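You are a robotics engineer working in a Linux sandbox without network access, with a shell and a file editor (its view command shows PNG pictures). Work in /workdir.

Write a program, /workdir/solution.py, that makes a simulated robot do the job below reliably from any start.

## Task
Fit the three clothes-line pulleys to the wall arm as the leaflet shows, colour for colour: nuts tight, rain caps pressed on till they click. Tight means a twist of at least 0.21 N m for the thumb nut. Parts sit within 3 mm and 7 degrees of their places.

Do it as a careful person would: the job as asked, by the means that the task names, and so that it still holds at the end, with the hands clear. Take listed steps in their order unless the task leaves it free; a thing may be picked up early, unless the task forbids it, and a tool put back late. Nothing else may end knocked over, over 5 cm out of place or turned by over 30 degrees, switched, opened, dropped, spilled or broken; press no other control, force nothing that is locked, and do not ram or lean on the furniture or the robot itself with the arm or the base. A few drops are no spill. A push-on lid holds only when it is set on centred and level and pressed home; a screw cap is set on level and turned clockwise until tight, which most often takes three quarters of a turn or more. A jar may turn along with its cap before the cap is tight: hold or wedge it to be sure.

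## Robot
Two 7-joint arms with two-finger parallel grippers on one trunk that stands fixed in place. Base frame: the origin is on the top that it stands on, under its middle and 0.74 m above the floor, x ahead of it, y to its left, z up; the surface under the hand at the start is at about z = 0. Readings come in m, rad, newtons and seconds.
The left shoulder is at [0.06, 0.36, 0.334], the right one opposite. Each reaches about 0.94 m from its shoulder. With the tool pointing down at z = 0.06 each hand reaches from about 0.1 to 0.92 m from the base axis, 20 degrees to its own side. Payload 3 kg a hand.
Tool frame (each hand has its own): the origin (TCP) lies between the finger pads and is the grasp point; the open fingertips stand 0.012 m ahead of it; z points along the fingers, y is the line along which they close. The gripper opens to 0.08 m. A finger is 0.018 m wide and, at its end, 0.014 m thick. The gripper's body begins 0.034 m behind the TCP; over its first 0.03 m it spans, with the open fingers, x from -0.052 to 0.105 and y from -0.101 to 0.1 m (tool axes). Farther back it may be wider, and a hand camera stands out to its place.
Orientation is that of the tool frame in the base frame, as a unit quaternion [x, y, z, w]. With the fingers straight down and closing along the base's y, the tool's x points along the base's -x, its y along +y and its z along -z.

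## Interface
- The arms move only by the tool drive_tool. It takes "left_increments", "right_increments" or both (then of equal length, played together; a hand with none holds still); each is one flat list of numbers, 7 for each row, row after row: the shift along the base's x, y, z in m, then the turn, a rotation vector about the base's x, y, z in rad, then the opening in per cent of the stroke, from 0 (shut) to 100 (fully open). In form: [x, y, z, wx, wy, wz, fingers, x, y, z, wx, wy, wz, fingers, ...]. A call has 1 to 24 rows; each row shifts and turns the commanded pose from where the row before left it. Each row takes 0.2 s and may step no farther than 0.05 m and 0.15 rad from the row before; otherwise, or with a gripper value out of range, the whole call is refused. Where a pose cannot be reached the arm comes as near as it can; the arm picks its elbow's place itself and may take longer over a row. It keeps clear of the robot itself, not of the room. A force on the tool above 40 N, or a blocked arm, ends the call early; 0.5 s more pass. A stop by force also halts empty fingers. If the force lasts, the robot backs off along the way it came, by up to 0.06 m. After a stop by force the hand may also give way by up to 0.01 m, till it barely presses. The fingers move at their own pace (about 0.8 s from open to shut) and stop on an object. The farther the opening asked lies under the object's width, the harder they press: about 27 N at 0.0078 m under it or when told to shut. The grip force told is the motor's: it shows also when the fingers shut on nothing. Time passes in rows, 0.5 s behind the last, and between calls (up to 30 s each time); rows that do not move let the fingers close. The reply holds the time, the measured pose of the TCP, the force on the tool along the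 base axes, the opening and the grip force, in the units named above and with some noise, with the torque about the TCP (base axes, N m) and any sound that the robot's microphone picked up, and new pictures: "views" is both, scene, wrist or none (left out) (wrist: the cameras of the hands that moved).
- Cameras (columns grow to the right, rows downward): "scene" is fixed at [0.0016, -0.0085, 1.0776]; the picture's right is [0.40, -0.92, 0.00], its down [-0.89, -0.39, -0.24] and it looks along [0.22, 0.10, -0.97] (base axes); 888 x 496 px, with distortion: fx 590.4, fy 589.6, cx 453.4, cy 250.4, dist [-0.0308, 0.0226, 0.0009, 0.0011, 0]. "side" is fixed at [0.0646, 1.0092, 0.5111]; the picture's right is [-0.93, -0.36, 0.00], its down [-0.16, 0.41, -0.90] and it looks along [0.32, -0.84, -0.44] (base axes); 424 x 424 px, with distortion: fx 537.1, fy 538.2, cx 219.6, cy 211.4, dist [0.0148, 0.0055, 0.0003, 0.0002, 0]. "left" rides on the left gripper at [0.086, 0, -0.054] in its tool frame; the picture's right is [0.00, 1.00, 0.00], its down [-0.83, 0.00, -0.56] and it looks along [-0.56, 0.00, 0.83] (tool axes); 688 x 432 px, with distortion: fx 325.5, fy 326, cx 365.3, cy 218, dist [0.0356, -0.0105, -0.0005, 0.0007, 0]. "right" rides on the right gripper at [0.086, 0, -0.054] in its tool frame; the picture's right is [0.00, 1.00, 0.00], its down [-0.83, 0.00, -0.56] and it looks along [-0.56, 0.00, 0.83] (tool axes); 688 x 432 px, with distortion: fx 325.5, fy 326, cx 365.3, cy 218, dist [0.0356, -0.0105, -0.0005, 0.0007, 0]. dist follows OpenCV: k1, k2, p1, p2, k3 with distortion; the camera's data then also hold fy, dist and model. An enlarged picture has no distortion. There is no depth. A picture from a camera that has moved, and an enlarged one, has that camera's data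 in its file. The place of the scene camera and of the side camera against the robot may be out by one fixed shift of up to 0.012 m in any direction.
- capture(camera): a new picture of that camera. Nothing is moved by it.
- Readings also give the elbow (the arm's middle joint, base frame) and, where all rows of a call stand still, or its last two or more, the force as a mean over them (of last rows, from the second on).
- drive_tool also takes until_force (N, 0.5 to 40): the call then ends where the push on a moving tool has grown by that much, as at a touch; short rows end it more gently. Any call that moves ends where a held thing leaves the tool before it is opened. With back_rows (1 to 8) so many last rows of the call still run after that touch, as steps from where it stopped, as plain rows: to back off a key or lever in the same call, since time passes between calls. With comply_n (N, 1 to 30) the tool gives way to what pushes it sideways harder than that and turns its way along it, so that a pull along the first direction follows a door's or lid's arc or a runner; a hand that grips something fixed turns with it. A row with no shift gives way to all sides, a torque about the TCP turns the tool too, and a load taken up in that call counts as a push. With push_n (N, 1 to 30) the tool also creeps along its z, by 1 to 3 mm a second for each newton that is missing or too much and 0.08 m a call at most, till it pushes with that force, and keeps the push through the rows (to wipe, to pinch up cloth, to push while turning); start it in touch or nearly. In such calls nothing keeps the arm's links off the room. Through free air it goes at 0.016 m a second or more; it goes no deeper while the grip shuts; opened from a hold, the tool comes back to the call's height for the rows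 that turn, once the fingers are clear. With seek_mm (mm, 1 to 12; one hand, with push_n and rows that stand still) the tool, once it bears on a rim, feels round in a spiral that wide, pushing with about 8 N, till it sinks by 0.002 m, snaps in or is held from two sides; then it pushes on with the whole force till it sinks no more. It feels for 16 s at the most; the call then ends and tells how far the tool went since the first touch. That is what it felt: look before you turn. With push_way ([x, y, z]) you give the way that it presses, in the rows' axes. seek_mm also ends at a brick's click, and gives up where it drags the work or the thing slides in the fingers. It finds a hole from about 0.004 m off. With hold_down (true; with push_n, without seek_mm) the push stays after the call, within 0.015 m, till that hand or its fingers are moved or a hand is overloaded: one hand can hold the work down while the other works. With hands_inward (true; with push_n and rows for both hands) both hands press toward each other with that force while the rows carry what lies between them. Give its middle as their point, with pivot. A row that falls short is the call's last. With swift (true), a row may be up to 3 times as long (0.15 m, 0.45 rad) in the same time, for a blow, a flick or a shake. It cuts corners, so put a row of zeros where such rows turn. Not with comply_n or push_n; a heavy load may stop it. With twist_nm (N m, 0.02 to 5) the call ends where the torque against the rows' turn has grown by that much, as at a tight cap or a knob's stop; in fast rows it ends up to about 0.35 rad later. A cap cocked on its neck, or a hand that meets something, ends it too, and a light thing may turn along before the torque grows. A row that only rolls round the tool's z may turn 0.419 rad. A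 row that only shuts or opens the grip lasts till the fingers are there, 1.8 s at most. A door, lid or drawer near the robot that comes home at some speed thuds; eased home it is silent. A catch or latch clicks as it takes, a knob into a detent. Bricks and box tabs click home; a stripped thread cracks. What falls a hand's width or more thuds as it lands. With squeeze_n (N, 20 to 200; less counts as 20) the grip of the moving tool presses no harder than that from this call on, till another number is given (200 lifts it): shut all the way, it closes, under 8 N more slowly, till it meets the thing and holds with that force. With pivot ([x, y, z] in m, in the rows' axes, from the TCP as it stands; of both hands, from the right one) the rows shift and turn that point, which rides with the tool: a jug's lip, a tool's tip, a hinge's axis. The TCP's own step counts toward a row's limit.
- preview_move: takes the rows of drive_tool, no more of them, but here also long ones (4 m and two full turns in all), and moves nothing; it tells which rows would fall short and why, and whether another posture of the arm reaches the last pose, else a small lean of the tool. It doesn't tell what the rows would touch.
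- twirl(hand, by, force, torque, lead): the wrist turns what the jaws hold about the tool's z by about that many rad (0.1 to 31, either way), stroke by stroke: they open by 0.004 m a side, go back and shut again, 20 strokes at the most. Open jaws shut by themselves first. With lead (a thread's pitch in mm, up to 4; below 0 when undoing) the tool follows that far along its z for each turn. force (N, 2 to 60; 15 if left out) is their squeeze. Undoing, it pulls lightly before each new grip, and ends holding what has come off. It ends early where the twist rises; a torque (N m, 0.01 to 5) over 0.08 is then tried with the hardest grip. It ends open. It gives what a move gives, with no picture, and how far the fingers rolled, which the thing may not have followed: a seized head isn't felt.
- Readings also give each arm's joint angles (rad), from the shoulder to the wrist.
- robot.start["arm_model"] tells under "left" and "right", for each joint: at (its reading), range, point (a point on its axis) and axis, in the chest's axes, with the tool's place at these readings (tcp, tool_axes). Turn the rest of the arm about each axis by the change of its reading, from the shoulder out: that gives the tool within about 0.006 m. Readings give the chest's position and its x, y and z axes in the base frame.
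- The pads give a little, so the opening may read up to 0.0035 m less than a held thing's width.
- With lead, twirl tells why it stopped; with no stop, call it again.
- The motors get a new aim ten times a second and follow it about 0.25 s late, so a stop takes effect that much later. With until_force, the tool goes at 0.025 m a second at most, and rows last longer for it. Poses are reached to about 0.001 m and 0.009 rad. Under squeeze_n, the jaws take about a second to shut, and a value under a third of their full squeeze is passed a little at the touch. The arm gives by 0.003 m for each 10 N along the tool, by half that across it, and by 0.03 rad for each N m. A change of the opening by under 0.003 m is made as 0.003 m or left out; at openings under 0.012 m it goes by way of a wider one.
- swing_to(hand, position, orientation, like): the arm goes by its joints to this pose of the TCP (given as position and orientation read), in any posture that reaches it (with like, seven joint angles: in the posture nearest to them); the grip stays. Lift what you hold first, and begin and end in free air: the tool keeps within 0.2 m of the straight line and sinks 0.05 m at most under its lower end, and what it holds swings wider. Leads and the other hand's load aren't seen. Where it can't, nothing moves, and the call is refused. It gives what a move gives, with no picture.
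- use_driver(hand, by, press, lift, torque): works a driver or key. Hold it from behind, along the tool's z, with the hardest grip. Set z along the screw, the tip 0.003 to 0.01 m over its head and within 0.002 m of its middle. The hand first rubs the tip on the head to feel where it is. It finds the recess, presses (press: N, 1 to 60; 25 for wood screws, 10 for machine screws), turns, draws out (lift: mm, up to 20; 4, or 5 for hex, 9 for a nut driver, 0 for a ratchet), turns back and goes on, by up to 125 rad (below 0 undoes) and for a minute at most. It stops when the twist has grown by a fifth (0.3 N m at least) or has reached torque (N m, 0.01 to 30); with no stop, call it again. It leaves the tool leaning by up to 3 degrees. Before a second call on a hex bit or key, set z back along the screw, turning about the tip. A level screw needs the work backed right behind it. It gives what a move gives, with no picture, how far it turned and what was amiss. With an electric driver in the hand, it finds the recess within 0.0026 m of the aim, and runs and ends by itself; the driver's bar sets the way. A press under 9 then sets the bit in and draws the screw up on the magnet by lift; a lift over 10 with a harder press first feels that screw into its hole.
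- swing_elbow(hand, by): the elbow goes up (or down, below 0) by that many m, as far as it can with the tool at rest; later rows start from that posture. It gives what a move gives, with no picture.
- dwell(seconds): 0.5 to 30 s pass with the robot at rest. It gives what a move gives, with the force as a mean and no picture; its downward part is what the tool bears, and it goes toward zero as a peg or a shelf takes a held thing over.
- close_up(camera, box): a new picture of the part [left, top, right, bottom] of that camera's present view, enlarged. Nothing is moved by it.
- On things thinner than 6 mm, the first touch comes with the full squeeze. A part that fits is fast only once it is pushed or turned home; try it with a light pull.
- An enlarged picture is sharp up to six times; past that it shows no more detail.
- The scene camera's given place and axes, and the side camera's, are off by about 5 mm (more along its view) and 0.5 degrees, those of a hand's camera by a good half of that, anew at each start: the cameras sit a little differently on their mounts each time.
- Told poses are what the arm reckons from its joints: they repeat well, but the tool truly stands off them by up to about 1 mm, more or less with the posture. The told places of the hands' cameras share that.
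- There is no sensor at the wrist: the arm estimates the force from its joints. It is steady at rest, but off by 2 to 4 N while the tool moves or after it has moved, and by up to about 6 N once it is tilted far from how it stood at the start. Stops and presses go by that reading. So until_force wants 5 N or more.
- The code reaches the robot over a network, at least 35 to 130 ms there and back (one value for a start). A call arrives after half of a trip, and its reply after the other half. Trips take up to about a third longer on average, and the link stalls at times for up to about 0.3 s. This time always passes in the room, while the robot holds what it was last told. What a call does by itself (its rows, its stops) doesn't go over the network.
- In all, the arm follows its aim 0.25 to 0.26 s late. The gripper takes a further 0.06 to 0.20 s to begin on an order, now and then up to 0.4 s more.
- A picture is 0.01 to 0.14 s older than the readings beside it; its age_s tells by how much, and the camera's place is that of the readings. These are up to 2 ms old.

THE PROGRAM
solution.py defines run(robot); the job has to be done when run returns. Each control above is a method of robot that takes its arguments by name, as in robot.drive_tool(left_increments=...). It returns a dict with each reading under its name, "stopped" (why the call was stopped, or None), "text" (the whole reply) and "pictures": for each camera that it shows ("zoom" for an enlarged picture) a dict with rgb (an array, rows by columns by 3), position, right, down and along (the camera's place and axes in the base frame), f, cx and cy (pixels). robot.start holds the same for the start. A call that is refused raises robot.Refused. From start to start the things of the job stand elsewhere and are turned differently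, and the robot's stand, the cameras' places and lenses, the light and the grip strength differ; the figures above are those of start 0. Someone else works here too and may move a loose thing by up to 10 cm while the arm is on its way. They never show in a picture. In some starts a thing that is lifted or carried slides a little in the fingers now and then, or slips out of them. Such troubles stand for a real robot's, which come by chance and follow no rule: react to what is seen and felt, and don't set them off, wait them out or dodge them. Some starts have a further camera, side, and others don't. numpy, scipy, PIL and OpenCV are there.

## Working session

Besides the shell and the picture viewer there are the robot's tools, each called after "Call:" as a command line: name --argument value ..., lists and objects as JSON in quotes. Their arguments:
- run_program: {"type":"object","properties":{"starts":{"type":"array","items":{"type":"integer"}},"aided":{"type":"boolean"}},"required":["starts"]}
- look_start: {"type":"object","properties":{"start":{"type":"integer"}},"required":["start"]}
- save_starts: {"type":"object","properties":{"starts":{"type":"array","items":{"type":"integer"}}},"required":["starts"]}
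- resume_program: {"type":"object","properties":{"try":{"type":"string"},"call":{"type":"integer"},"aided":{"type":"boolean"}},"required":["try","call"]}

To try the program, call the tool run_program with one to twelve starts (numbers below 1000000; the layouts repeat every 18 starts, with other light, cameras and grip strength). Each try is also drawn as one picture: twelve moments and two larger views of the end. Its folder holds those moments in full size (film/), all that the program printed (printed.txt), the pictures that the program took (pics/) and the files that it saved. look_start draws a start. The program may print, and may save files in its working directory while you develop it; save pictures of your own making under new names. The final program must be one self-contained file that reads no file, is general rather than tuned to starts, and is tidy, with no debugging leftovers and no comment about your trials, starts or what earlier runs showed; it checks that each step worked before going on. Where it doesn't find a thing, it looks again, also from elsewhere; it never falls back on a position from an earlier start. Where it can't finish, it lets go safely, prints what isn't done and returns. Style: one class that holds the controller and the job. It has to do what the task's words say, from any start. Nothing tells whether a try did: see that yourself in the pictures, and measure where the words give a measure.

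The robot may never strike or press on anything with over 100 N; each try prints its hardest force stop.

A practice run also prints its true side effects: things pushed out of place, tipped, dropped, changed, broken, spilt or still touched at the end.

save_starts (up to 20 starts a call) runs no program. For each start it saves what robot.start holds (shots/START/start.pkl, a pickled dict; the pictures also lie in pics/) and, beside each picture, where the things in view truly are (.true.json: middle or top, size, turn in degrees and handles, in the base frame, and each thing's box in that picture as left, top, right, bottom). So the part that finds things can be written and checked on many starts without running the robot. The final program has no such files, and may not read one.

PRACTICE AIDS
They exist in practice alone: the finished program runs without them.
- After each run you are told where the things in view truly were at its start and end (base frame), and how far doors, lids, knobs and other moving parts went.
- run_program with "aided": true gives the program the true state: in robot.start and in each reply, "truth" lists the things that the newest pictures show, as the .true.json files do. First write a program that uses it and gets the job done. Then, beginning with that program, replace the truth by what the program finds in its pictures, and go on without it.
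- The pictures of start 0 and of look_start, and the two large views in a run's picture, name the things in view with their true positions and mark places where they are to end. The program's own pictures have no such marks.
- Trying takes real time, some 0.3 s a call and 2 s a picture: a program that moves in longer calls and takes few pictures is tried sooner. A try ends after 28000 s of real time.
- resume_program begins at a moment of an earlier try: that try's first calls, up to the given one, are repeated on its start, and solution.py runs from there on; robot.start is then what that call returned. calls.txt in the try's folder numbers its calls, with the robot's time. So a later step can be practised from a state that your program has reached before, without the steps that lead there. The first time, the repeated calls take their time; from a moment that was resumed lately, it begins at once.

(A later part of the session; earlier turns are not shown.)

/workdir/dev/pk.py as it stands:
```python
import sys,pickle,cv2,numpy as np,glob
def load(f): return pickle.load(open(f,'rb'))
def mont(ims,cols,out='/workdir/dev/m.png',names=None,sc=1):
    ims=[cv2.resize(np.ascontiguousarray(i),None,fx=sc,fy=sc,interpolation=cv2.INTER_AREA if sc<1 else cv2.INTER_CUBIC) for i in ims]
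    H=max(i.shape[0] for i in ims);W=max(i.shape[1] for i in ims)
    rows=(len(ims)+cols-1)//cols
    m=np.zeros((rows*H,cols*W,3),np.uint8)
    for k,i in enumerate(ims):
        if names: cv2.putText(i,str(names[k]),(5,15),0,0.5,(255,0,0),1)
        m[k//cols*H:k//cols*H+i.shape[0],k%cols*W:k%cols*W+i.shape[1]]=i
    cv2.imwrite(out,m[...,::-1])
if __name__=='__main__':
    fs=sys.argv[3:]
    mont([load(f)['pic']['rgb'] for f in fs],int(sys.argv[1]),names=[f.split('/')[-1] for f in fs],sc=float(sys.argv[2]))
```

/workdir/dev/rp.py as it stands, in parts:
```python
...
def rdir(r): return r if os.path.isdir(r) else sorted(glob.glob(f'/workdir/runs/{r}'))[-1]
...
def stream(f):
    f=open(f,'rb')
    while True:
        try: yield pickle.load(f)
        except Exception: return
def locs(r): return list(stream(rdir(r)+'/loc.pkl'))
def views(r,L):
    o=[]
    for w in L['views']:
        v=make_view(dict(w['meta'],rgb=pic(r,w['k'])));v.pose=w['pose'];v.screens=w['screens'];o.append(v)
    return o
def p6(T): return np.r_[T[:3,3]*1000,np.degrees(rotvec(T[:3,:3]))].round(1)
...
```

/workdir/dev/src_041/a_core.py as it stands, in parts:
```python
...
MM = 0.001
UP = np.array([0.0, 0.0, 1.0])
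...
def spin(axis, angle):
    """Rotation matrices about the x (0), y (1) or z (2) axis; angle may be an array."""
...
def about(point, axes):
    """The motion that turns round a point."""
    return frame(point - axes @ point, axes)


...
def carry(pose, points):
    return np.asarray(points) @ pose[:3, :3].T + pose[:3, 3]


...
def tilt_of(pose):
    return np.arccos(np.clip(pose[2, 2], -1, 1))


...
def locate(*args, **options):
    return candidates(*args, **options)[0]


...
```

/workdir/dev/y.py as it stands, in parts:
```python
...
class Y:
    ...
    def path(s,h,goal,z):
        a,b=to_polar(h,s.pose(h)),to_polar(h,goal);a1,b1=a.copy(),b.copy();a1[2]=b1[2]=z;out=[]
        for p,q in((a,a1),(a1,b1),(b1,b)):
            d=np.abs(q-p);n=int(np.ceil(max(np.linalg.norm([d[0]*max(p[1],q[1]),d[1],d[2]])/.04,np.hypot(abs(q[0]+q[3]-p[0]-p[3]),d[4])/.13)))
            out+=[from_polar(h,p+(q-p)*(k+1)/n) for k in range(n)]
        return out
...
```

```bash
cd /workdir; python3 - <<'E'
import sys;sys.path.insert(0,'/workdir/dev')
from rp import *
r='041_start4340';A={L['i']:L for L in locs(r)}
for k in (59,63):
    L=A[k];vs=views(r,L);best=[]
    for a in np.arange(-.24,.25,.08):
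      for b in np.arange(-.24,.25,.08):
        best.append(locate(L['shape'],[L['poses'][0]@about(0.009*UP,spin(0,a)@spin(1,b))],vs,(2*MM,2*MM,L['half'][2]),MM,[2*MM,2*MM,3*MM,.1,.1,.1],L['a'][1],2))
    p,s=max(best,key=share_of);print(k,p6(p),s,np.degrees(tilt_of(p)),p[:3,2],carry(p,0.009*UP)*1000)
E
sed -n 185,226p runs/041_start4340/log.txt | grep -E "locate|^< measure_h|#.* t" | sed -E "s/\s+/ /g; s/ Tz [-0-9.]+//" | cut -c1-120; python3 dev/rp.py 041_start4340 L59 L63 041_start6566 P$(grep -A60 "left the tool" runs/041_start6566/log.txt | grep -o "close_up.* P[0-9]*" | sed -n '2p' | grep -o "[0-9]*$") P$(grep -A60 "left the tool" runs/041_start6566/log.txt | grep -o "close_up.* P[0-9]*" | sed -n '5p' | grep -o "[0-9]*$"); grep -A70 "left the tool" runs/041_start6566/log.txt | grep -E "^> scan|close_up|loose" | sed -E "s/\s+/ /g; s/\('(nut|cap|guard)'[^)]*\),?//g" | cut -c1-200
```

```text
59 [340.3 249.3  30.3   1.6 -18.9 -89.6] 0.9187045859818982 17.05712176487032 [-0.22  0.19  0.96] [338.26 250.95  38.89]
63 [340.2 248.6  30.7   1.5 -19.3 -89.7] 0.8687120913148657 17.466071358921997 [-0.23  0.2   0.95] [338.11 250.4   39.26]
 locate measure_arm [341.3 151.2 -1.4 0. -0. -88.7] share 0.83 L32
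 #93 t179 l n2 d[-0.2 0.4 -1.3] w0.00 g0 -> [343.6 52.3 99.9] F [0.4, 0.2, -1.1] gap 57.0 29.8 
 locate look_for [342.7 53.8 83.7 0. 0.2 31.4] share 0.85 L33
< measure_held [ -2.8 -0. 14.8 121.8 121.7 10.6]
 locate measure_arm [341.3 151.1 -1.8 0. -0. -88.7] share 0.86 L34
 #96 t180 l n2 d[ 0.1 -0.1 -0.4] w0.00 g0 -> [343.5 52.3 99.9] F [0.4, 0.2, -1.1] gap 57.0 29.9 
 locate look_for [342.7 53.8 83.7 0. 0.2 31.4] share 0.85 L35
< measure_held [ -2.8 -0. 14.8 121.8 121.7 10.6]
 locate measure_arm [341.3 151.1 -1.8 0. -0. -88.7] share 0.84 L36
 #99 t182 l n2 d[0. 0. 0.] w-0.00 g0 -> [343.5 52.3 99.9] F [0.3, 0.3, -1.0] gap 57.0 30.1 
 locate look_for [342.7 53.8 83.7 0. 0.3 31.4] share 0.86 L37
< measure_held [ -2.8 -0. 14.8 121.8 121.7 10.6]
 locate measure_arm [341.3 151.1 -1.8 0. -0. -88.7] share 0.85 L38
 #102 t184 l n2 d[ 0. 0. -0.1] w0.00 g0 -> [343.5 52.3 99.9] F [0.4, 0.2, -1.0] gap 57.0 30.0 
 locate look_for [342.7 53.8 83.7 0. 0.2 31.4] share 0.86 L39
< measure_held [ -2.8 -0. 14.8 121.8 121.8 10.6]
 locate measure_arm [341.3 151.1 -1.8 0. -0. -88.7] share 0.85 L40
 #105 t185 l n2 d[0. 0. 0.1] w0.00 g0 -> [343.5 52.3 99.9] F [0.4, 0.2, -1.0] gap 57.0 30.1 
 locate look_for [342.7 53.8 83.7 -0. 0.2 31.4] share 0.83 L41
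< measure_held [ -2.8 -0. 14.8 121.8 121.7 10.6]
 locate measure_arm [341.3 151.1 -1.8 0. -0. -88.7] share 0.83 L42
 #108 t186 l n2 d[0. 0. 0.] w0.00 g0 -> [343.5 52.3 99.9] F [0.5, 0.2, -1.0] gap 57.0 30.4 
 #109 t188 l n2 d[ 0. 0. 15.5] w0.00 g0 -> [343.5 52.7 114.8] F [-1.3, -1.2, -0.9] gap 57.0 29.8 
 #45 close_up [221, 199, 512, 381] P20 
> scan (left, 0.2857, 0.1950) [183/18]
 #48 close_up [211, 57, 515, 248] P22 
 #49 close_up [212, 181, 514, 370] P23 
 loose [('pulley', 'red', 189, 464, 0, ''), ('bush', '', 191, 377, 0, ''), ('pulley', 'blue', 281, 466, 0, ''), ('pulley', 'green', 373, 469, 0, ''), ('bush', '', 283, 379, 0, ''),         ]
> scan (left, 0.3758, 0.3815) [196/22]
 #51 close_up [211, 58, 514, 248] P24 
 #52 close_up [213, 180, 514, 369] P25 
 loose [('pulley', 'red', 189, 464, 0, ''), ('bush', '', 191, 377, 0, ''),          ('pulley', 'blue', 281, 466, 0, ''), ('bush', '', 284, 379, 0, ''), ('pulley', 'green', 373, 469, 0, '')]
 #55 close_up [243, 217, 488, 371] P26 
 #60 close_up [207, 184, 524, 383] P27 
 #69 close_up [151, 167, 573, 432] P29 
```

View /workdir/dev/m.png

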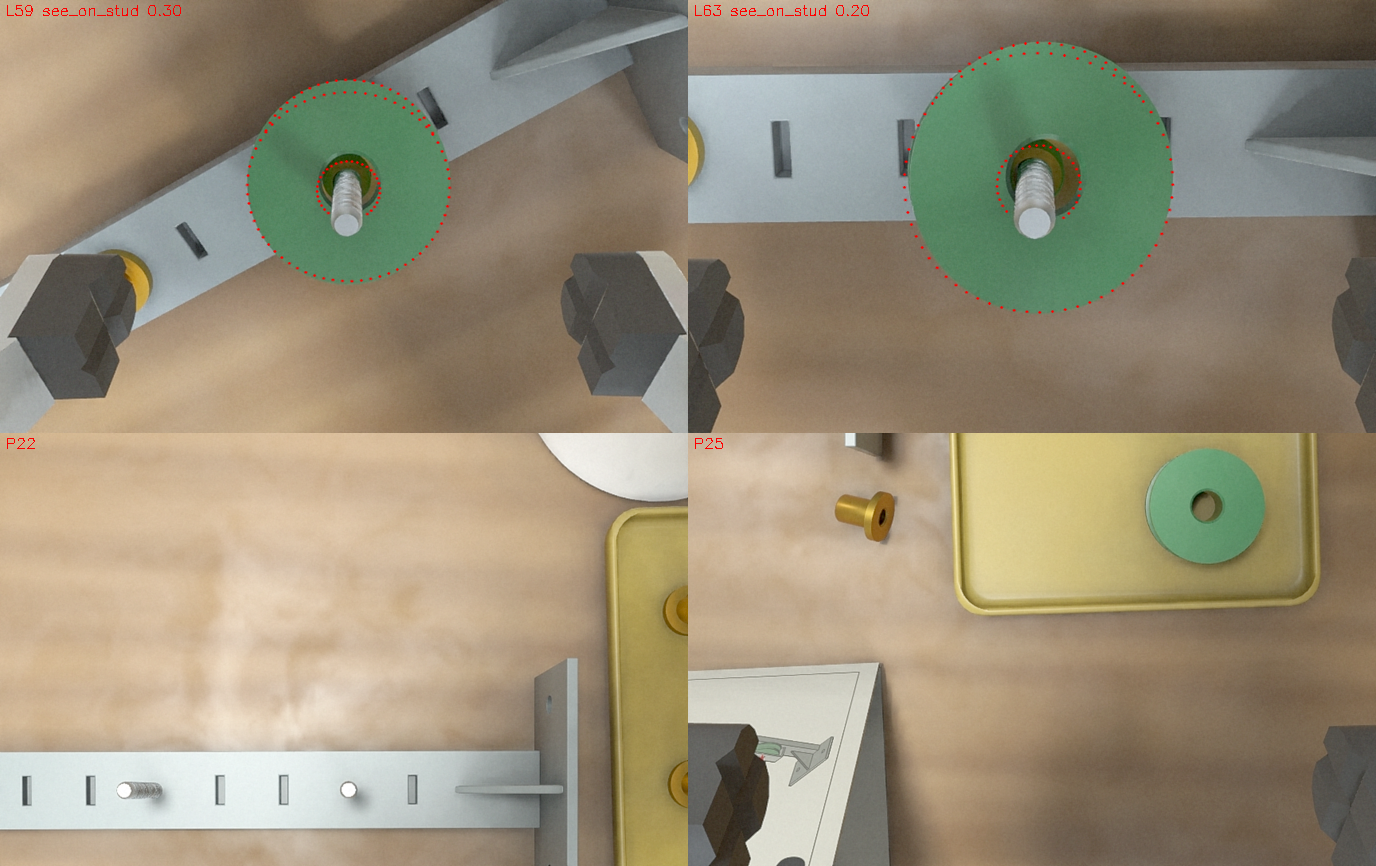

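```bash
cd /workdir; cat > dev/x/err.py <<'E'
import sys,re,glob,numpy as np
np.set_printoptions(precision=2,suppress=True)
E=[];N=[]
for r in sorted(glob.glob('/workdir/runs/036_*')+glob.glob('/workdir/runs/041_*')):
    L=open(r+'/log.txt').read().splitlines()
    for i,l in enumerate(L):
        if l.startswith('> thread_on') and 'guard' not in l:
            b=np.array([float(x) for x in re.findall(r'-?[\d.]+',l)[:2]])
            e=[np.array([float(x) for x in re.findall(r'-?[\d.]+',k.split('->')[1])[:2]])-b for k in L[i+1:i+3]]
            E.append(np.r_[e[0],e[1]]);N.append((r[-10:],l[12:26],b))
E=np.array(E);print(len(E),E.std(0),E.mean(0),np.corrcoef(E.T)[[0,1],[2,3]])
for k in (0,2): print(np.percentile(np.hypot(E[:,k],E[:,k+1]),[50,90,99,100]))
for i in np.argsort(-np.hypot(E[:,2],E[:,3]))[:6]: print(N[i],E[i])
sys.path.insert(0,'/workdir/dev')
from rp import *
for i,name,kw,d in stream(rdir('041_start4340')+'/rec.pkl'):
    if i in(90,93,96): print(i,d.get('left_joint angles'),d.get('left_position'),d['text'][-200:] if i==93 else '')
E
python3 dev/x/err.py; sed -n 178,185p runs/041_start4340/log.txt | cut -c1-170
```

```text
244 [0.38 0.37 0.34 0.34] [-0.15  0.05 -0.04  0.14] [0.62 0.34]
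[0.45 0.84 1.26 1.39]
[0.4  0.8  1.11 1.4 ]
('start13244', '(left, pulley,', array([285.5,  -6.5])) [-1.3  0.  -1.4  0.1]
('36_start73', '(right, rain c', array([338.7, 229.5])) [ 0.2 -0.1  0.1  1.3]
('_start1001', '(left, pulley,', array([284.1, 144.4])) [-1.3  0.  -1.1 -0.2]
('_start3227', '(right, thumb ', array([284.9, 160.3])) [-0.6  0.2 -0.1  1.1]
('_start5453', '(left, pulley,', array([327.5,  39.6])) [-1.  -0.3 -1.  -0.4]
('start13244', '(left, pulley,', array([286.8,  94.2])) [-0.5  0.7 -0.7  0.8]
90 [0.508, 0.166, 0.312, 2.546, -0.148, 0.618, -0.075] [0.3432, 0.0522, 0.1011] 
93 [0.503, 0.169, 0.314, 2.545, -0.138, 0.62, -0.086] [0.3436, 0.0523, 0.0999] ht_elbow: [0.028, -0.3751, 0.6591]
left joints allow a turn about the tool's z of: [3.665, -2.269]
chest position: [0.0001, -0.0, 0.334]
chest axes: [[1.0, 0.0, 0.0], [0.0, 1.0, 0.0], [0.0, 0.0, 1.0]]
96 [0.503, 0.169, 0.314, 2.545, -0.138, 0.62, -0.086] [0.3435, 0.0523, 0.0999] 
> put (left, 2) [556/28]
> line_up (left, 2) [556/28]
   #90 t178 l n23 d[  -3.1 -460.8   82.3] w-1.55 g0  -> [343.2  52.2 101.1] F [-0.7, -0.5, -1.6] Tz 0.05 gap 57.0 29.8  
   #91 close_up [103, 105, 623, 432] P34 
> measure_held (., left, pulley, [ -2.   -0.   14.8 122.  122.   10.7]) [571/28]
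     locate look_for [342.5  53.8  85.2  -0.   -0.2  31.3] share 0.83 L31
< measure_held [ -2.8  -0.   14.8 121.8 121.8  10.7]
   #92 capture  P35 
```

```bash
cd /workdir; ls; ls dev src; wc -l src/*; cat dev/build.sh
```

```text
dev
pics
runs
shots
solution.py
src
start0
dev:
aim.py
ba3.pkl
build.sh
cal13.pkl
e10.py
e11.py
e12.py
e13.py
e14.py
e8.py
e9.py
fing.pkl
head.py
hook.py
ik.py
ins.py
kin.py
lay.py
layouts.txt
m.png
m.py
m3.pkl
m_a.png
m_b.png
m_c.png
m_left_0.png
m_left_1.png
m_left_2.png
m_right_0.png
m_right_1.png
m_right_2.png
m_scene_0.png
m_scene_1.png
m_scene_2.png
mont.py
mont2.py
pk.py
plan2.py
plan3.py
plan_all.py
plan_test.py
puts.py
rp.py
sp.py
src_027
src_033
src_036
src_041
stops.py
sumry.sh
t1.py
t10.py
t11.py
t12.py
t13.py
t14.py
t15.py
t16.py
t17.py
t2.py
t3.py
t4.py
t5.py
t6.py
t7.py
t8.py
t9.py
v2.py
vis.py
x
y.py

src:
a_core.py
b_models.py
c_arms.py
d_job.py
  393 src/a_core.py
  122 src/b_models.py
  106 src/c_arms.py
  737 src/d_job.py
 1358 total
#!/bin/bash
# usage: build.sh [final | experiment.py]
cd /workdir
cat src/a_core.py src/b_models.py src/c_arms.py src/d_job.py > solution.py
if [ "$1" != final ]; then cat dev/hook.py $1 >> solution.py; fi
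python3 -c "import solution" && wc -l solution.py
```

```bash
cd /workdir; sed -n 1,420p src/d_job.py
```

```text
# ---------------------------------------------------------------- the job

TIGHT = 0.3  # N m; the leaflet's 0.21 and the play of the reading
PRESS = 30  # N
LEANS = np.radians([0, 10, 20, 30, 35, 40, 45, 50, -15, -30])
RIGHTING_LEANS = np.radians([50, 45, 40])
OUTLOOKS = {"left": [(0.32, 0.33), (0.32, 0.12), (0.32, 0.52)], "right": [(0.32, -0.17), (0.32, -0.33), (0.32, 0.0)]}


class Mishap(Exception):
    """Something went wrong that another attempt may put right."""


class Stuck(Exception):
    """The job can't be finished."""


def turns(period):
    return [flat(0, 0, 0, yaw) for yaw in np.arange(0, 2 * np.pi - 0.01, period)]


class PulleyFitter:
    def __init__(self, robot):
        self.robot = robot
        self.readings, self.tool = {}, {}
        self.note(robot.start)
        self.aim = dict(self.tool)
        self.lens = {hand: make_view(robot.start["pictures"][hand]) for hand in SIDE}
        self.mount = {hand: np.eye(4) for hand in SIDE}
        self.opening = {hand: OPEN for hand in SIDE}
        self.working = "right"  # the other hand keeps out of its way
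        self.clicked = False
        self.arm = self.leaflet = self.colours = None
        self.trays, self.loose = [], []
        self.stacks = [[], [], []]  # for each stud, the kinds of the parts that are home on it
        self.carried = None  # the part in the working hand
        self.begun = None  # the stud that may have a part on it that isn't home yet
        self.unclear = []  # places that have to be looked at again
        self.mistakes = []  # (rest, place) where a closer look showed no such part

    # ------------------------------------------------------------ moving

    def note(self, reply):
        self.readings.update(reply)
        for hand in SIDE:
            if hand + "_position" in reply:
                self.tool[hand] = frame(reply[hand + "_position"], Rotation.from_quat(reply[hand + "_orientation"]).as_matrix())

    def gap(self, hand):
        return self.readings[hand + "_finger_gap"]

    def force(self, hand):
        return np.array(self.readings[hand + "_contact_force"])

    def rows(self, hand, poses):
        """Increments, in the robot's four decimals, that lead through the poses, and where they end."""
        aim, rows = self.aim[hand], []
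        for pose in poses:
            step = np.round([*(pose[:3, 3] - aim[:3, 3]), *rotvec(pose[:3, :3] @ aim[:3, :3].T)], 4)
            aim = frame(aim[:3, 3] + step[:3], turned(step[3:]) @ aim[:3, :3])
            rows += [*step.tolist(), 100 * self.opening[hand] / OPEN]
        return {hand + "_increments": rows}, aim

    def drive(self, hand, poses, rest=1, **options):
        """Takes the tool through the poses. Gives the reason if it didn't get there."""
        poses = poses + (poses[-1:] or [self.aim[hand]]) * rest
        for first in range(0, len(poses), 24):
            rows, aim = self.rows(hand, poses[first:first + 24])
            reply = self.robot.drive_tool(**rows, **options)
            self.note(reply)
            self.clicked |= "snap" in reply["text"]
            give = 2 * MM + 0.4 * MM * np.linalg.norm(self.force(hand))
            astray = apart(aim, self.tool[hand], give, 0.04)
            self.aim[hand] = self.tool[hand] if reply["stopped"] or astray else aim
            if reply["stopped"]:
                return reply["stopped"]
            if apart(aim, self.tool[hand], give + 8 * MM, 0.1) or (astray and first + 24 < len(poses)):
                return "the %s arm fell short" % hand
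        return None

    def move(self, hand, poses):
        stopped = self.drive(hand, poses)
        if stopped:
            raise Mishap(stopped)

    def move_to(self, hand, goal):
        self.move(hand, straight(self.aim[hand], goal, 0.025))

    def feel_down(self, hand, goal, force, step=2 * MM):
        """Goes straight to the goal, but stops at a touch. Tells whether it did."""
        return self.drive(hand, straight(self.aim[hand], goal, step), until_force=force) is not None

    def push(self, hand, goal, force, twist=0.0, centre=np.zeros(3)):
        """Pushes on toward the goal, if need be with a twist to and fro about an upright line.
        Tells whether it came to push with that force."""
        start = self.aim[hand]
        twists = itertools.cycle(twist * np.array([0.5, 1, 0.5, 0, -0.5, -1, -0.5, 0]))
        poses = [about(centre, spin(2, angle)) @ shifted(start, share * (goal - start)[:3, 3])
                 for share, angle in zip(np.linspace(0, 1, 25)[1:], twists)]
        return self.drive(hand, poses, rest=0, until_force=force) is not None

    def lift(self, hand, z=CLEAR_HEIGHT):
        self.drive(hand, straight(self.aim[hand], raised(self.aim[hand], z), 0.02))

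    def set_fingers(self, hand, opening, **options):
        self.opening[hand] = min(opening, OPEN)
        self.drive(hand, [], rest=2, **options)

    def route(self, hand, goal):
        """The lowest way to the goal that is clear of things and within the joints' range."""
        start, cloud, options = self.aim[hand], self.cloud(), []
        for z in CLEAR_HEIGHT + np.array([0, 0.04, 0.08, 0.13, 0.2]):
            a, b = raised(start, z), raised(goal, z)
            across = polar_path(hand, a, b)
            margin = min(min(clearance(pose, OPEN, cloud), 0.2 * joint_room(hand, pose)) for pose in across)
            up, down = (straight(p, q, 0.025) if abs(p[2, 3] - q[2, 3]) > MM else [] for p, q in ((start, a), (b, goal)))
            options.append((margin, up + across + down))
            if margin > 0.012:
                break
        return max(options, key=lambda option: option[0])[1]

    def take_turn(self, hand):
        if self.working != hand:
            self.park(self.working)
            self.working = hand

    def travel(self, hand, goal):
        self.take_turn(hand)
        self.move(hand, self.route(hand, goal))

    def park(self, hand):
        self.move(hand, self.route(hand, from_polar(hand, (0.5 * SIDE[hand], 0.39, 0.33, 0, 0.25))))

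    def untwist(self, hand):
        """Swings the arm back into its usual posture if its wrist has turned over."""
        if abs(self.readings[hand + "_joint angles"][4]) > 1.55:
            self.lift(hand, 0.2)
            pose = from_polar(hand, (to_polar(hand, self.tool[hand])[0], 0.42, 0.25, 0, 0.25))
            self.note(self.robot.swing_to(hand=hand, position=pose[:3, 3].tolist(), like=list(self.robot.start[hand + "_joint angles"]),
                                          orientation=Rotation.from_matrix(pose[:3, :3]).as_quat().tolist()))
            self.aim[hand] = self.tool[hand]

    def reaches(self, hand, pose):
        """Asks the robot whether it can come down to a pose."""
        poses = self.route(hand, raised(pose)) + [pose]
        rows, _ = self.rows(hand, poses[::-(len(poses) // 24 + 1)][::-1])
        return "fall short" not in self.robot.preview_move(**rows)["text"]

    # ------------------------------------------------------------ what stands on the table

    def fitted(self):
        return [(kind.shape, x * MM, kind.seat) for x, stack in zip(STUDS, self.stacks) for kind in stack]

    def assembly(self):
        return join([(WALL_ARM, 0, 0)] + self.fitted())

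    def on_stud(self, stud, z, arm=None):
        return (self.arm if arm is None else arm) @ flat(STUDS[stud] * MM, 0, z)

    def cloud(self):
        """Points on everything that the hands must keep off."""
        points = [TRUNK] + [carry(part.pose, part.kind.skin) for part in self.loose] + [carry(tray, TRAY_SKIN) for tray in self.trays]
        if self.leaflet is not None:
            points.append(carry(self.leaflet, SHEET_SKIN))
        if self.arm is not None:
            points.append(carry(self.arm, WALL_ARM_SKIN))
            points += [carry(self.on_stud(stud, kind.seat), kind.skin) for stud, stack in enumerate(self.stacks) for kind in stack]
        return np.vstack(points)

    def floor_at(self, point):
        inside = (np.all(np.abs(carry(invert(tray), point)[:2]) < TRAY_HALF) for tray in self.trays)
        return TRAY_FLOOR if any(inside) else 0.0

    # ------------------------------------------------------------ looking

    def look(self, hand, points=None):
        """A picture from the hand's camera; with points, an enlarged one that holds them."""
        if points is None:
            picture = self.robot.capture(camera=hand)["pictures"][hand]
        else:
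            whole = self.lens[hand]
            whole.pose = self.tool[hand] @ CAMERA @ self.mount[hand]
            pixels, size = project(whole, points), np.array(whole.rgb.shape[1::-1])
            half = size / 2 * np.clip(((np.ptp(pixels, axis=0) + 20) / size).max(), 0.17, 0.99)
            middle = np.clip((pixels.min(0) + pixels.max(0)) / 2, half, size - half)
            box = [int(edge) for edge in (*(middle - half), *(middle + half))]
            picture = self.robot.close_up(camera=hand, box=box)["pictures"]["zoom"]
        view = make_view(picture, self.mount[hand])
        self.tool[hand] = view.pose @ invert(CAMERA @ self.mount[hand])
        view.screens = [(finger_shapes(self.gap(hand))[1], self.tool[hand])]
        return view

    def go_overhead(self, hand, x, y):
        """Holds the camera high over a place, looking down."""
        poses = [pose_at((x, y, 0.395), CAMERA[:3, 3], 0, lean) for lean in np.radians([34, 42, 50])]
        self.travel(hand, next((pose for pose in poses if joint_room(hand, pose) > 0.1), poses[-1]))

    def go_over_stud(self, hand, stud):
        above = self.on_stud(stud, 0.12)
        poses = [hand_pose(above[:3, 3], yaw_of(above) + turn, lean) for turn in (np.pi / 2, -np.pi / 2) for lean in (0.17, 0.45)]
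        self.travel(hand, easiest(hand, poses, OPEN, self.cloud())[1])

    def spot_tray(self, view):
        poses = [flat(*view.pose[:2, 3]) @ turn for turn in turns(np.radians(3))[:60]]
        pose, share = locate(TRAY, poses, [view], (0.15, 0.24, 0), 4 * MM, ROOM_FREEDOM, keep=6)
        if share < 0.45:
            return None
        self.trays = [tray for tray in self.trays if np.linalg.norm(tray[:2, 3] - pose[:2, 3]) > 0.18] + [levelled(pose)]
        return self.trays[-1]

    def find_arm(self, hand):
        """Looks for the wall arm from above, till it is seen from straight over it."""
        for place in [(0.32, 0.12) if self.arm is None else self.arm[:2, 3], *OUTLOOKS[hand]]:
            for _ in range(3):
                self.go_overhead(hand, *place)
                poses = [flat(*place) @ turn for turn in turns(np.radians(2.5))]
                pose, share = locate(self.assembly(), poses, [self.look(hand)], (0.2, 0.27, 0), 4 * MM, ROOM_FREEDOM, keep=6)
                if share < 0.42:
                    break
                if np.linalg.norm(pose[:2, 3] - place) < 0.06:
                    self.arm = levelled(pose)
                    return
                place = pose[:2, 3]
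        raise Stuck("the wall arm is not to be seen")

    def read_leaflet(self, hand):
        for aside in (0, 0.06, -0.06, 0.15, -0.15):
            y = (self.arm if self.leaflet is None else self.leaflet)[1, 3] + aside
            self.travel(hand, hand_pose((0.45, y, 0.32), 0, np.radians(-5)))
            poses = [flat(0.52, y, 0, yaw) for yaw in np.radians(np.arange(-24, 25, 1.5))]
            pose, share = locate(LEAFLET, poses, [self.look(hand)], (0.14, 0.25, 0), 4 * MM, ROOM_FREEDOM, keep=6)
            if share > 0.6:
                self.leaflet = levelled(pose)
                self.colours = read_plan(self.look(hand, carry(pose, PLAN_PANEL[::20, ::20].reshape(-1, 3))), pose)
                if self.colours:
                    return
        raise Stuck("the leaflet can't be read")

    def calibrate(self, hand):
        """Finds how the camera really sits on the hand, from the fingers and the level wall arm."""
        edges, body = finger_shapes(OPEN)
        for stud in (1, 2, 0):
            self.go_over_stud(hand, stud)
            fingers = [carry(self.tool[hand], edges.points[edges.points[:, 1] * side > 0]) for side in SIDE.values()]
            beam = carry(self.on_stud(stud, 0), [(x, 0, z) for x in (-0.075, 0.075) for z in (BEAM_TOP, STUD_TOP)])
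            views = [self.look(hand, points) for points in (None, *fingers, beam)]
            tool, screens = self.tool[hand], views[0].screens
            for view in views:
                view.screens = []

            def remount(correction):
                for view in views:
                    view.pose = correction @ view.pose

            seen, finger_share = locate(edges, [tool], views, [0.012] * 3, 0.8 * MM, [4 * MM] * 3 + [0.008] * 3)
            remount(tool @ invert(seen))
            arms = [self.arm @ flat(0, 0, 0, yaw) for yaw in (0, -0.015, 0.015)]
            arm, arm_share = locate(self.assembly(), arms, views, (0.012, 0.012, 3 * MM), 1.5 * MM, [3 * MM] * 3 + [0.01] * 3, screens)
            if min(finger_share, arm_share) < 0.45:
                self.find_arm(hand)
                continue
            level = turned(np.cross(arm[:3, 2], UP))
            remount(frame(tool[:3, 3] - level @ tool[:3, 3], level))
            seen, _ = fit(edges, tool, views, [MM] * 3 + [1e-5, 1e-5, 0.005], (0.6 * MM, 0.4 * MM, 0.3 * MM))
            remount(tool @ invert(seen))
            self.mount[hand] = invert(tool @ CAMERA) @ views[0].pose
            for view in views:
                view.screens = screens
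            return self.measure_arm(views[::3])
        raise Stuck("the %s camera can't make out the wall arm" % hand)

    def measure_arm(self, views, others=()):
        """Where the wall arm is seen in close views: first with all that is on it, then by its own edges."""
        arms = [self.arm @ flat(0, 0, -MM, yaw) for yaw in (0, -0.02, 0.02, -0.045, 0.045)]
        arm, share = locate(self.assembly(), arms, views, (8 * MM, 8 * MM, 0), 1.2 * MM, LEVEL_FREEDOM, others)
        if share < 0.45:
            raise Mishap("the wall arm is not where it was")
        screens = [*others, *((shape, arm @ flat(x, 0, z)) for shape, x, z in self.fitted())]
        arm, _ = fit(WALL_ARM, arm, views, [0.7 * MM, 0.7 * MM, 0.3 * MM, 1e-4, 1e-4, 0.005], (0.7 * MM, 0.4 * MM, 0.3 * MM), screens)
        self.arm = levelled(arm)
        return arm

    def spot_parts(self, view, middle, half):
        """Replaces what is known of the loose parts in an area by what the view shows.
        Parts of the kind that is needed next are also looked for lying."""
        def inside(pose, margin):
            return np.all(np.abs(pose[:2, 3] - middle) < np.array(half) - margin)

        self.loose = [part for part in self.loose if not (inside(part.pose, 0.035) and in_sight(view, part.pose[None, :3, 3])[0])]
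        seen = []
        for size, kind in enumerate((PULLEY, GUARD, NUT, BUSH, CAP)):
            for rest in kind.rests if kind is self.next_kind() else kind.rests[:1]:
                poses = [flat(*middle, 2 * MM, yaw) @ rest.pose for yaw in rest.yaws]
                for pose, share in candidates(rest.shape, poses, [view], (*half, 0), 1.5 * MM, rest.freedom, keep=10):
                    place = pose @ invert(rest.pose)
                    share -= 0.1 * rest.upset + 0.15 * sum(rest is taken and not apart(place, at, 8 * MM, 1) for taken, at in self.mistakes)
                    if share > 0.38 and inside(place, 0.015) and abs(place[2, 3] - 2 * MM) < 9 * MM:
                        place = levelled(place, self.floor_at(place[:3, 3]))
                        part = Bag(kind=kind, rest=rest, place=place, pose=place @ rest.pose, doubtful=share < 0.48,
                                   colour=colour_of(view, kind, pose))
                        seen.append(((part.doubtful, size, -share), part))
        for _, part in sorted(seen, key=lambda ranked: ranked[0]):
            self.add_part(part)

    def add_part(self, new):
        """Notes a loose part, unless its place is taken."""
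        taken = [(part.kind.shape, part.pose) for part in self.loose] + [(self.assembly(), self.arm), (POSTS, np.eye(4))]
        points = carry(new.pose, new.kind.skin)
        if (all(distance(shape, carry(invert(pose), points)).min() > -MM for shape, pose in taken)
                and all(np.linalg.norm(new.place[:2, 3] - part.place[:2, 3]) > 0.014 for part in self.loose)):
            self.loose.append(new)

    def scan(self, hand, x, y):
        """Looks for the loose parts round a place."""
        self.opening[hand] = OPEN
        self.go_overhead(hand, x, y)
        for middle in np.array([(x - 0.075, y), (x + 0.075, y)]):
            half = (0.115, 0.17)
            corners = [(*(middle + np.multiply(half, signs)), 0.0) for signs in itertools.product((-0.9, 0.9), repeat=2)]
            self.spot_parts(self.look(hand, corners), middle, half)

    def survey(self):
        for hand in SIDE:
            self.lift(hand, 0.34)
        self.find_arm("left")
        self.read_leaflet("left")
        for hand in SIDE:
            self.calibrate(hand)
            for x, y in OUTLOOKS[hand]:
                self.go_overhead(hand, x, y)
                tray = self.spot_tray(self.look(hand))
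                if tray is not None:
                    self.scan(hand, *tray[:2, 3])
                    break

    # ------------------------------------------------------------ taking a part

    def hands_for(self, pose):
        return sorted(SIDE, key=lambda hand: np.linalg.norm(pose[:2, 3] - SHOULDER[hand][:2]))

    def plan_put(self, hand, kind, stud, held, cloud):
        poses = [self.on_stud(stud, kind.lowered) @ turn @ invert(held) for turn in turns(kind.period)]
        return easiest(hand, poses, min(OPEN, kind.width + 0.008), cloud)

    def plans(self, part, stud):
        """Ways to take a part to a stud, or to turn it upright, as (cost, hand, its pose in the hand, the grasp)."""
        kind, rest, cloud, plans = part.kind, part.rest, self.cloud(), []
        top = carry(rest.pose, kind.skin)[:, 2].max()
        ways = list(itertools.product(RIGHTING_LEANS, (0, 5 * MM, 0.01)) if rest.upset else itertools.product(LEANS, [0]))
        for rank, hand in enumerate(self.hands_for(part.pose)):
            for lean, higher in ways:
                cost = 3 * rank + 4 * part.doubtful + 300 * higher + (10 - 4 * lean if rest.upset else 1.2 * abs(lean))
                pad = carry(rest.pose, kind.grip * UP)
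                pad[2] = max(pad[2], 8.5 * MM * np.cos(lean) + 9 * MM * abs(np.sin(lean)) + 1.5 * MM) + higher
                if sum(plan[0] < cost + 0.3 for plan in plans) >= 3 or (higher and pad[2] > top):
                    continue
                grasp = pose_at(pad, PAD, -np.pi / 2, lean)
                held = invert(grasp) @ rest.pose
                poses = [part.place @ turn @ grasp for turn in turns(2 * np.pi if rest.on_side else kind.period)]
                pick_cost, grasp = easiest(hand, poses, min(OPEN, kind.width + 0.012), cloud)
                if pick_cost < np.inf:
                    cost += pick_cost + (0 if rest.upset else self.plan_put(hand, kind, stud, held, cloud)[0])
                    plans += [(cost, hand, held, grasp)] if cost < np.inf else []
        return plans

    def choose(self, kind, parts, studs):
        """The easiest way to bring one of the parts of this kind to one of the studs."""
        options = []
        for part in parts:
            fitting = [stud for stud in studs if part.colour in (None, self.colours[stud])]
            if part.kind is kind and fitting:
                options += [(*plan, part, fitting[0]) for plan in self.plans(part, fitting[0])]
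        for _, hand, held, grasp, part, stud in sorted(options, key=lambda option: option[0]):
            self.take_turn(hand)
            if self.reaches(hand, grasp):
                return Bag(hand=hand, held=held, grasp=grasp, part=part, stud=stud)
        return None

    def pick(self, plan):
        hand, part, kind, rest = plan.hand, plan.part, plan.part.kind, plan.part.rest
        self.opening[hand] = min(OPEN, kind.width + 0.012)
        self.travel(hand, shifted(plan.grasp, 0.04 * UP))
        expected = plan.grasp @ plan.held @ invert(rest.pose)
        view = self.look(hand, np.vstack([carry(part.pose, kind.skin) + shift for shift in lattice((0.012, 0.012, 0), 0.012)]))
        poses = [expected @ flat(0, 0, -MM, yaw) @ rest.pose for yaw in (0, -0.1, 0.1, -0.2, 0.2)[:len(rest.yaws)]]
        pose, share = locate(rest.shape, poses, [view], (0.012, 0.012, 0), MM, rest.freedom, [(self.assembly(), self.arm)])
        self.loose = [other for other in self.loose if other is not part]
        if share < 0.4 or colour_of(view, kind, pose) != part.colour:
            self.mistakes.append((rest, part.place))
            raise Mishap("the %s is not where it was" % kind.name)
        self.grip(hand, kind, levelled(pose @ invert(rest.pose), expected[2, 3]) @ rest.pose @ invert(plan.held), plan.held)

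    def grip(self, hand, kind, grasp, held):
        self.move_to(hand, shifted(grasp, 0.025 * UP))
        if self.feel_down(hand, grasp, 8, step=4 * MM):
            if self.tool[hand][2, 3] > grasp[2, 3] + 3 * MM:
                raise Mishap("the fingers met something on their way to the %s" % kind.name)
            self.move_to(hand, shifted(self.tool[hand], MM * UP))
        self.set_fingers(hand, 0, squeeze_n=30)
        self.check_hold(hand, kind)
        self.carried = Bag(kind=kind, held=held)

    def check_hold(self, hand, kind):
        if self.gap(hand) < 0.01:
            self.carried = None
        if not -3.5 * MM < self.gap(hand) - kind.width < 2 * MM:
            raise Mishap("the %s is not between the fingers" % kind.name)

    def let_go(self, hand):
        """Takes the load off the hand, opens it a little and draws it up."""
        push = self.force(hand)[2]
        if push > 5:
            self.drive(hand, [shifted(self.aim[hand], push * 0.3 * MM * UP)])
        if self.opening[hand] == 0:
            self.set_fingers(hand, self.gap(hand) + 0.01)
        self.carried = None
        self.lift(hand)
```

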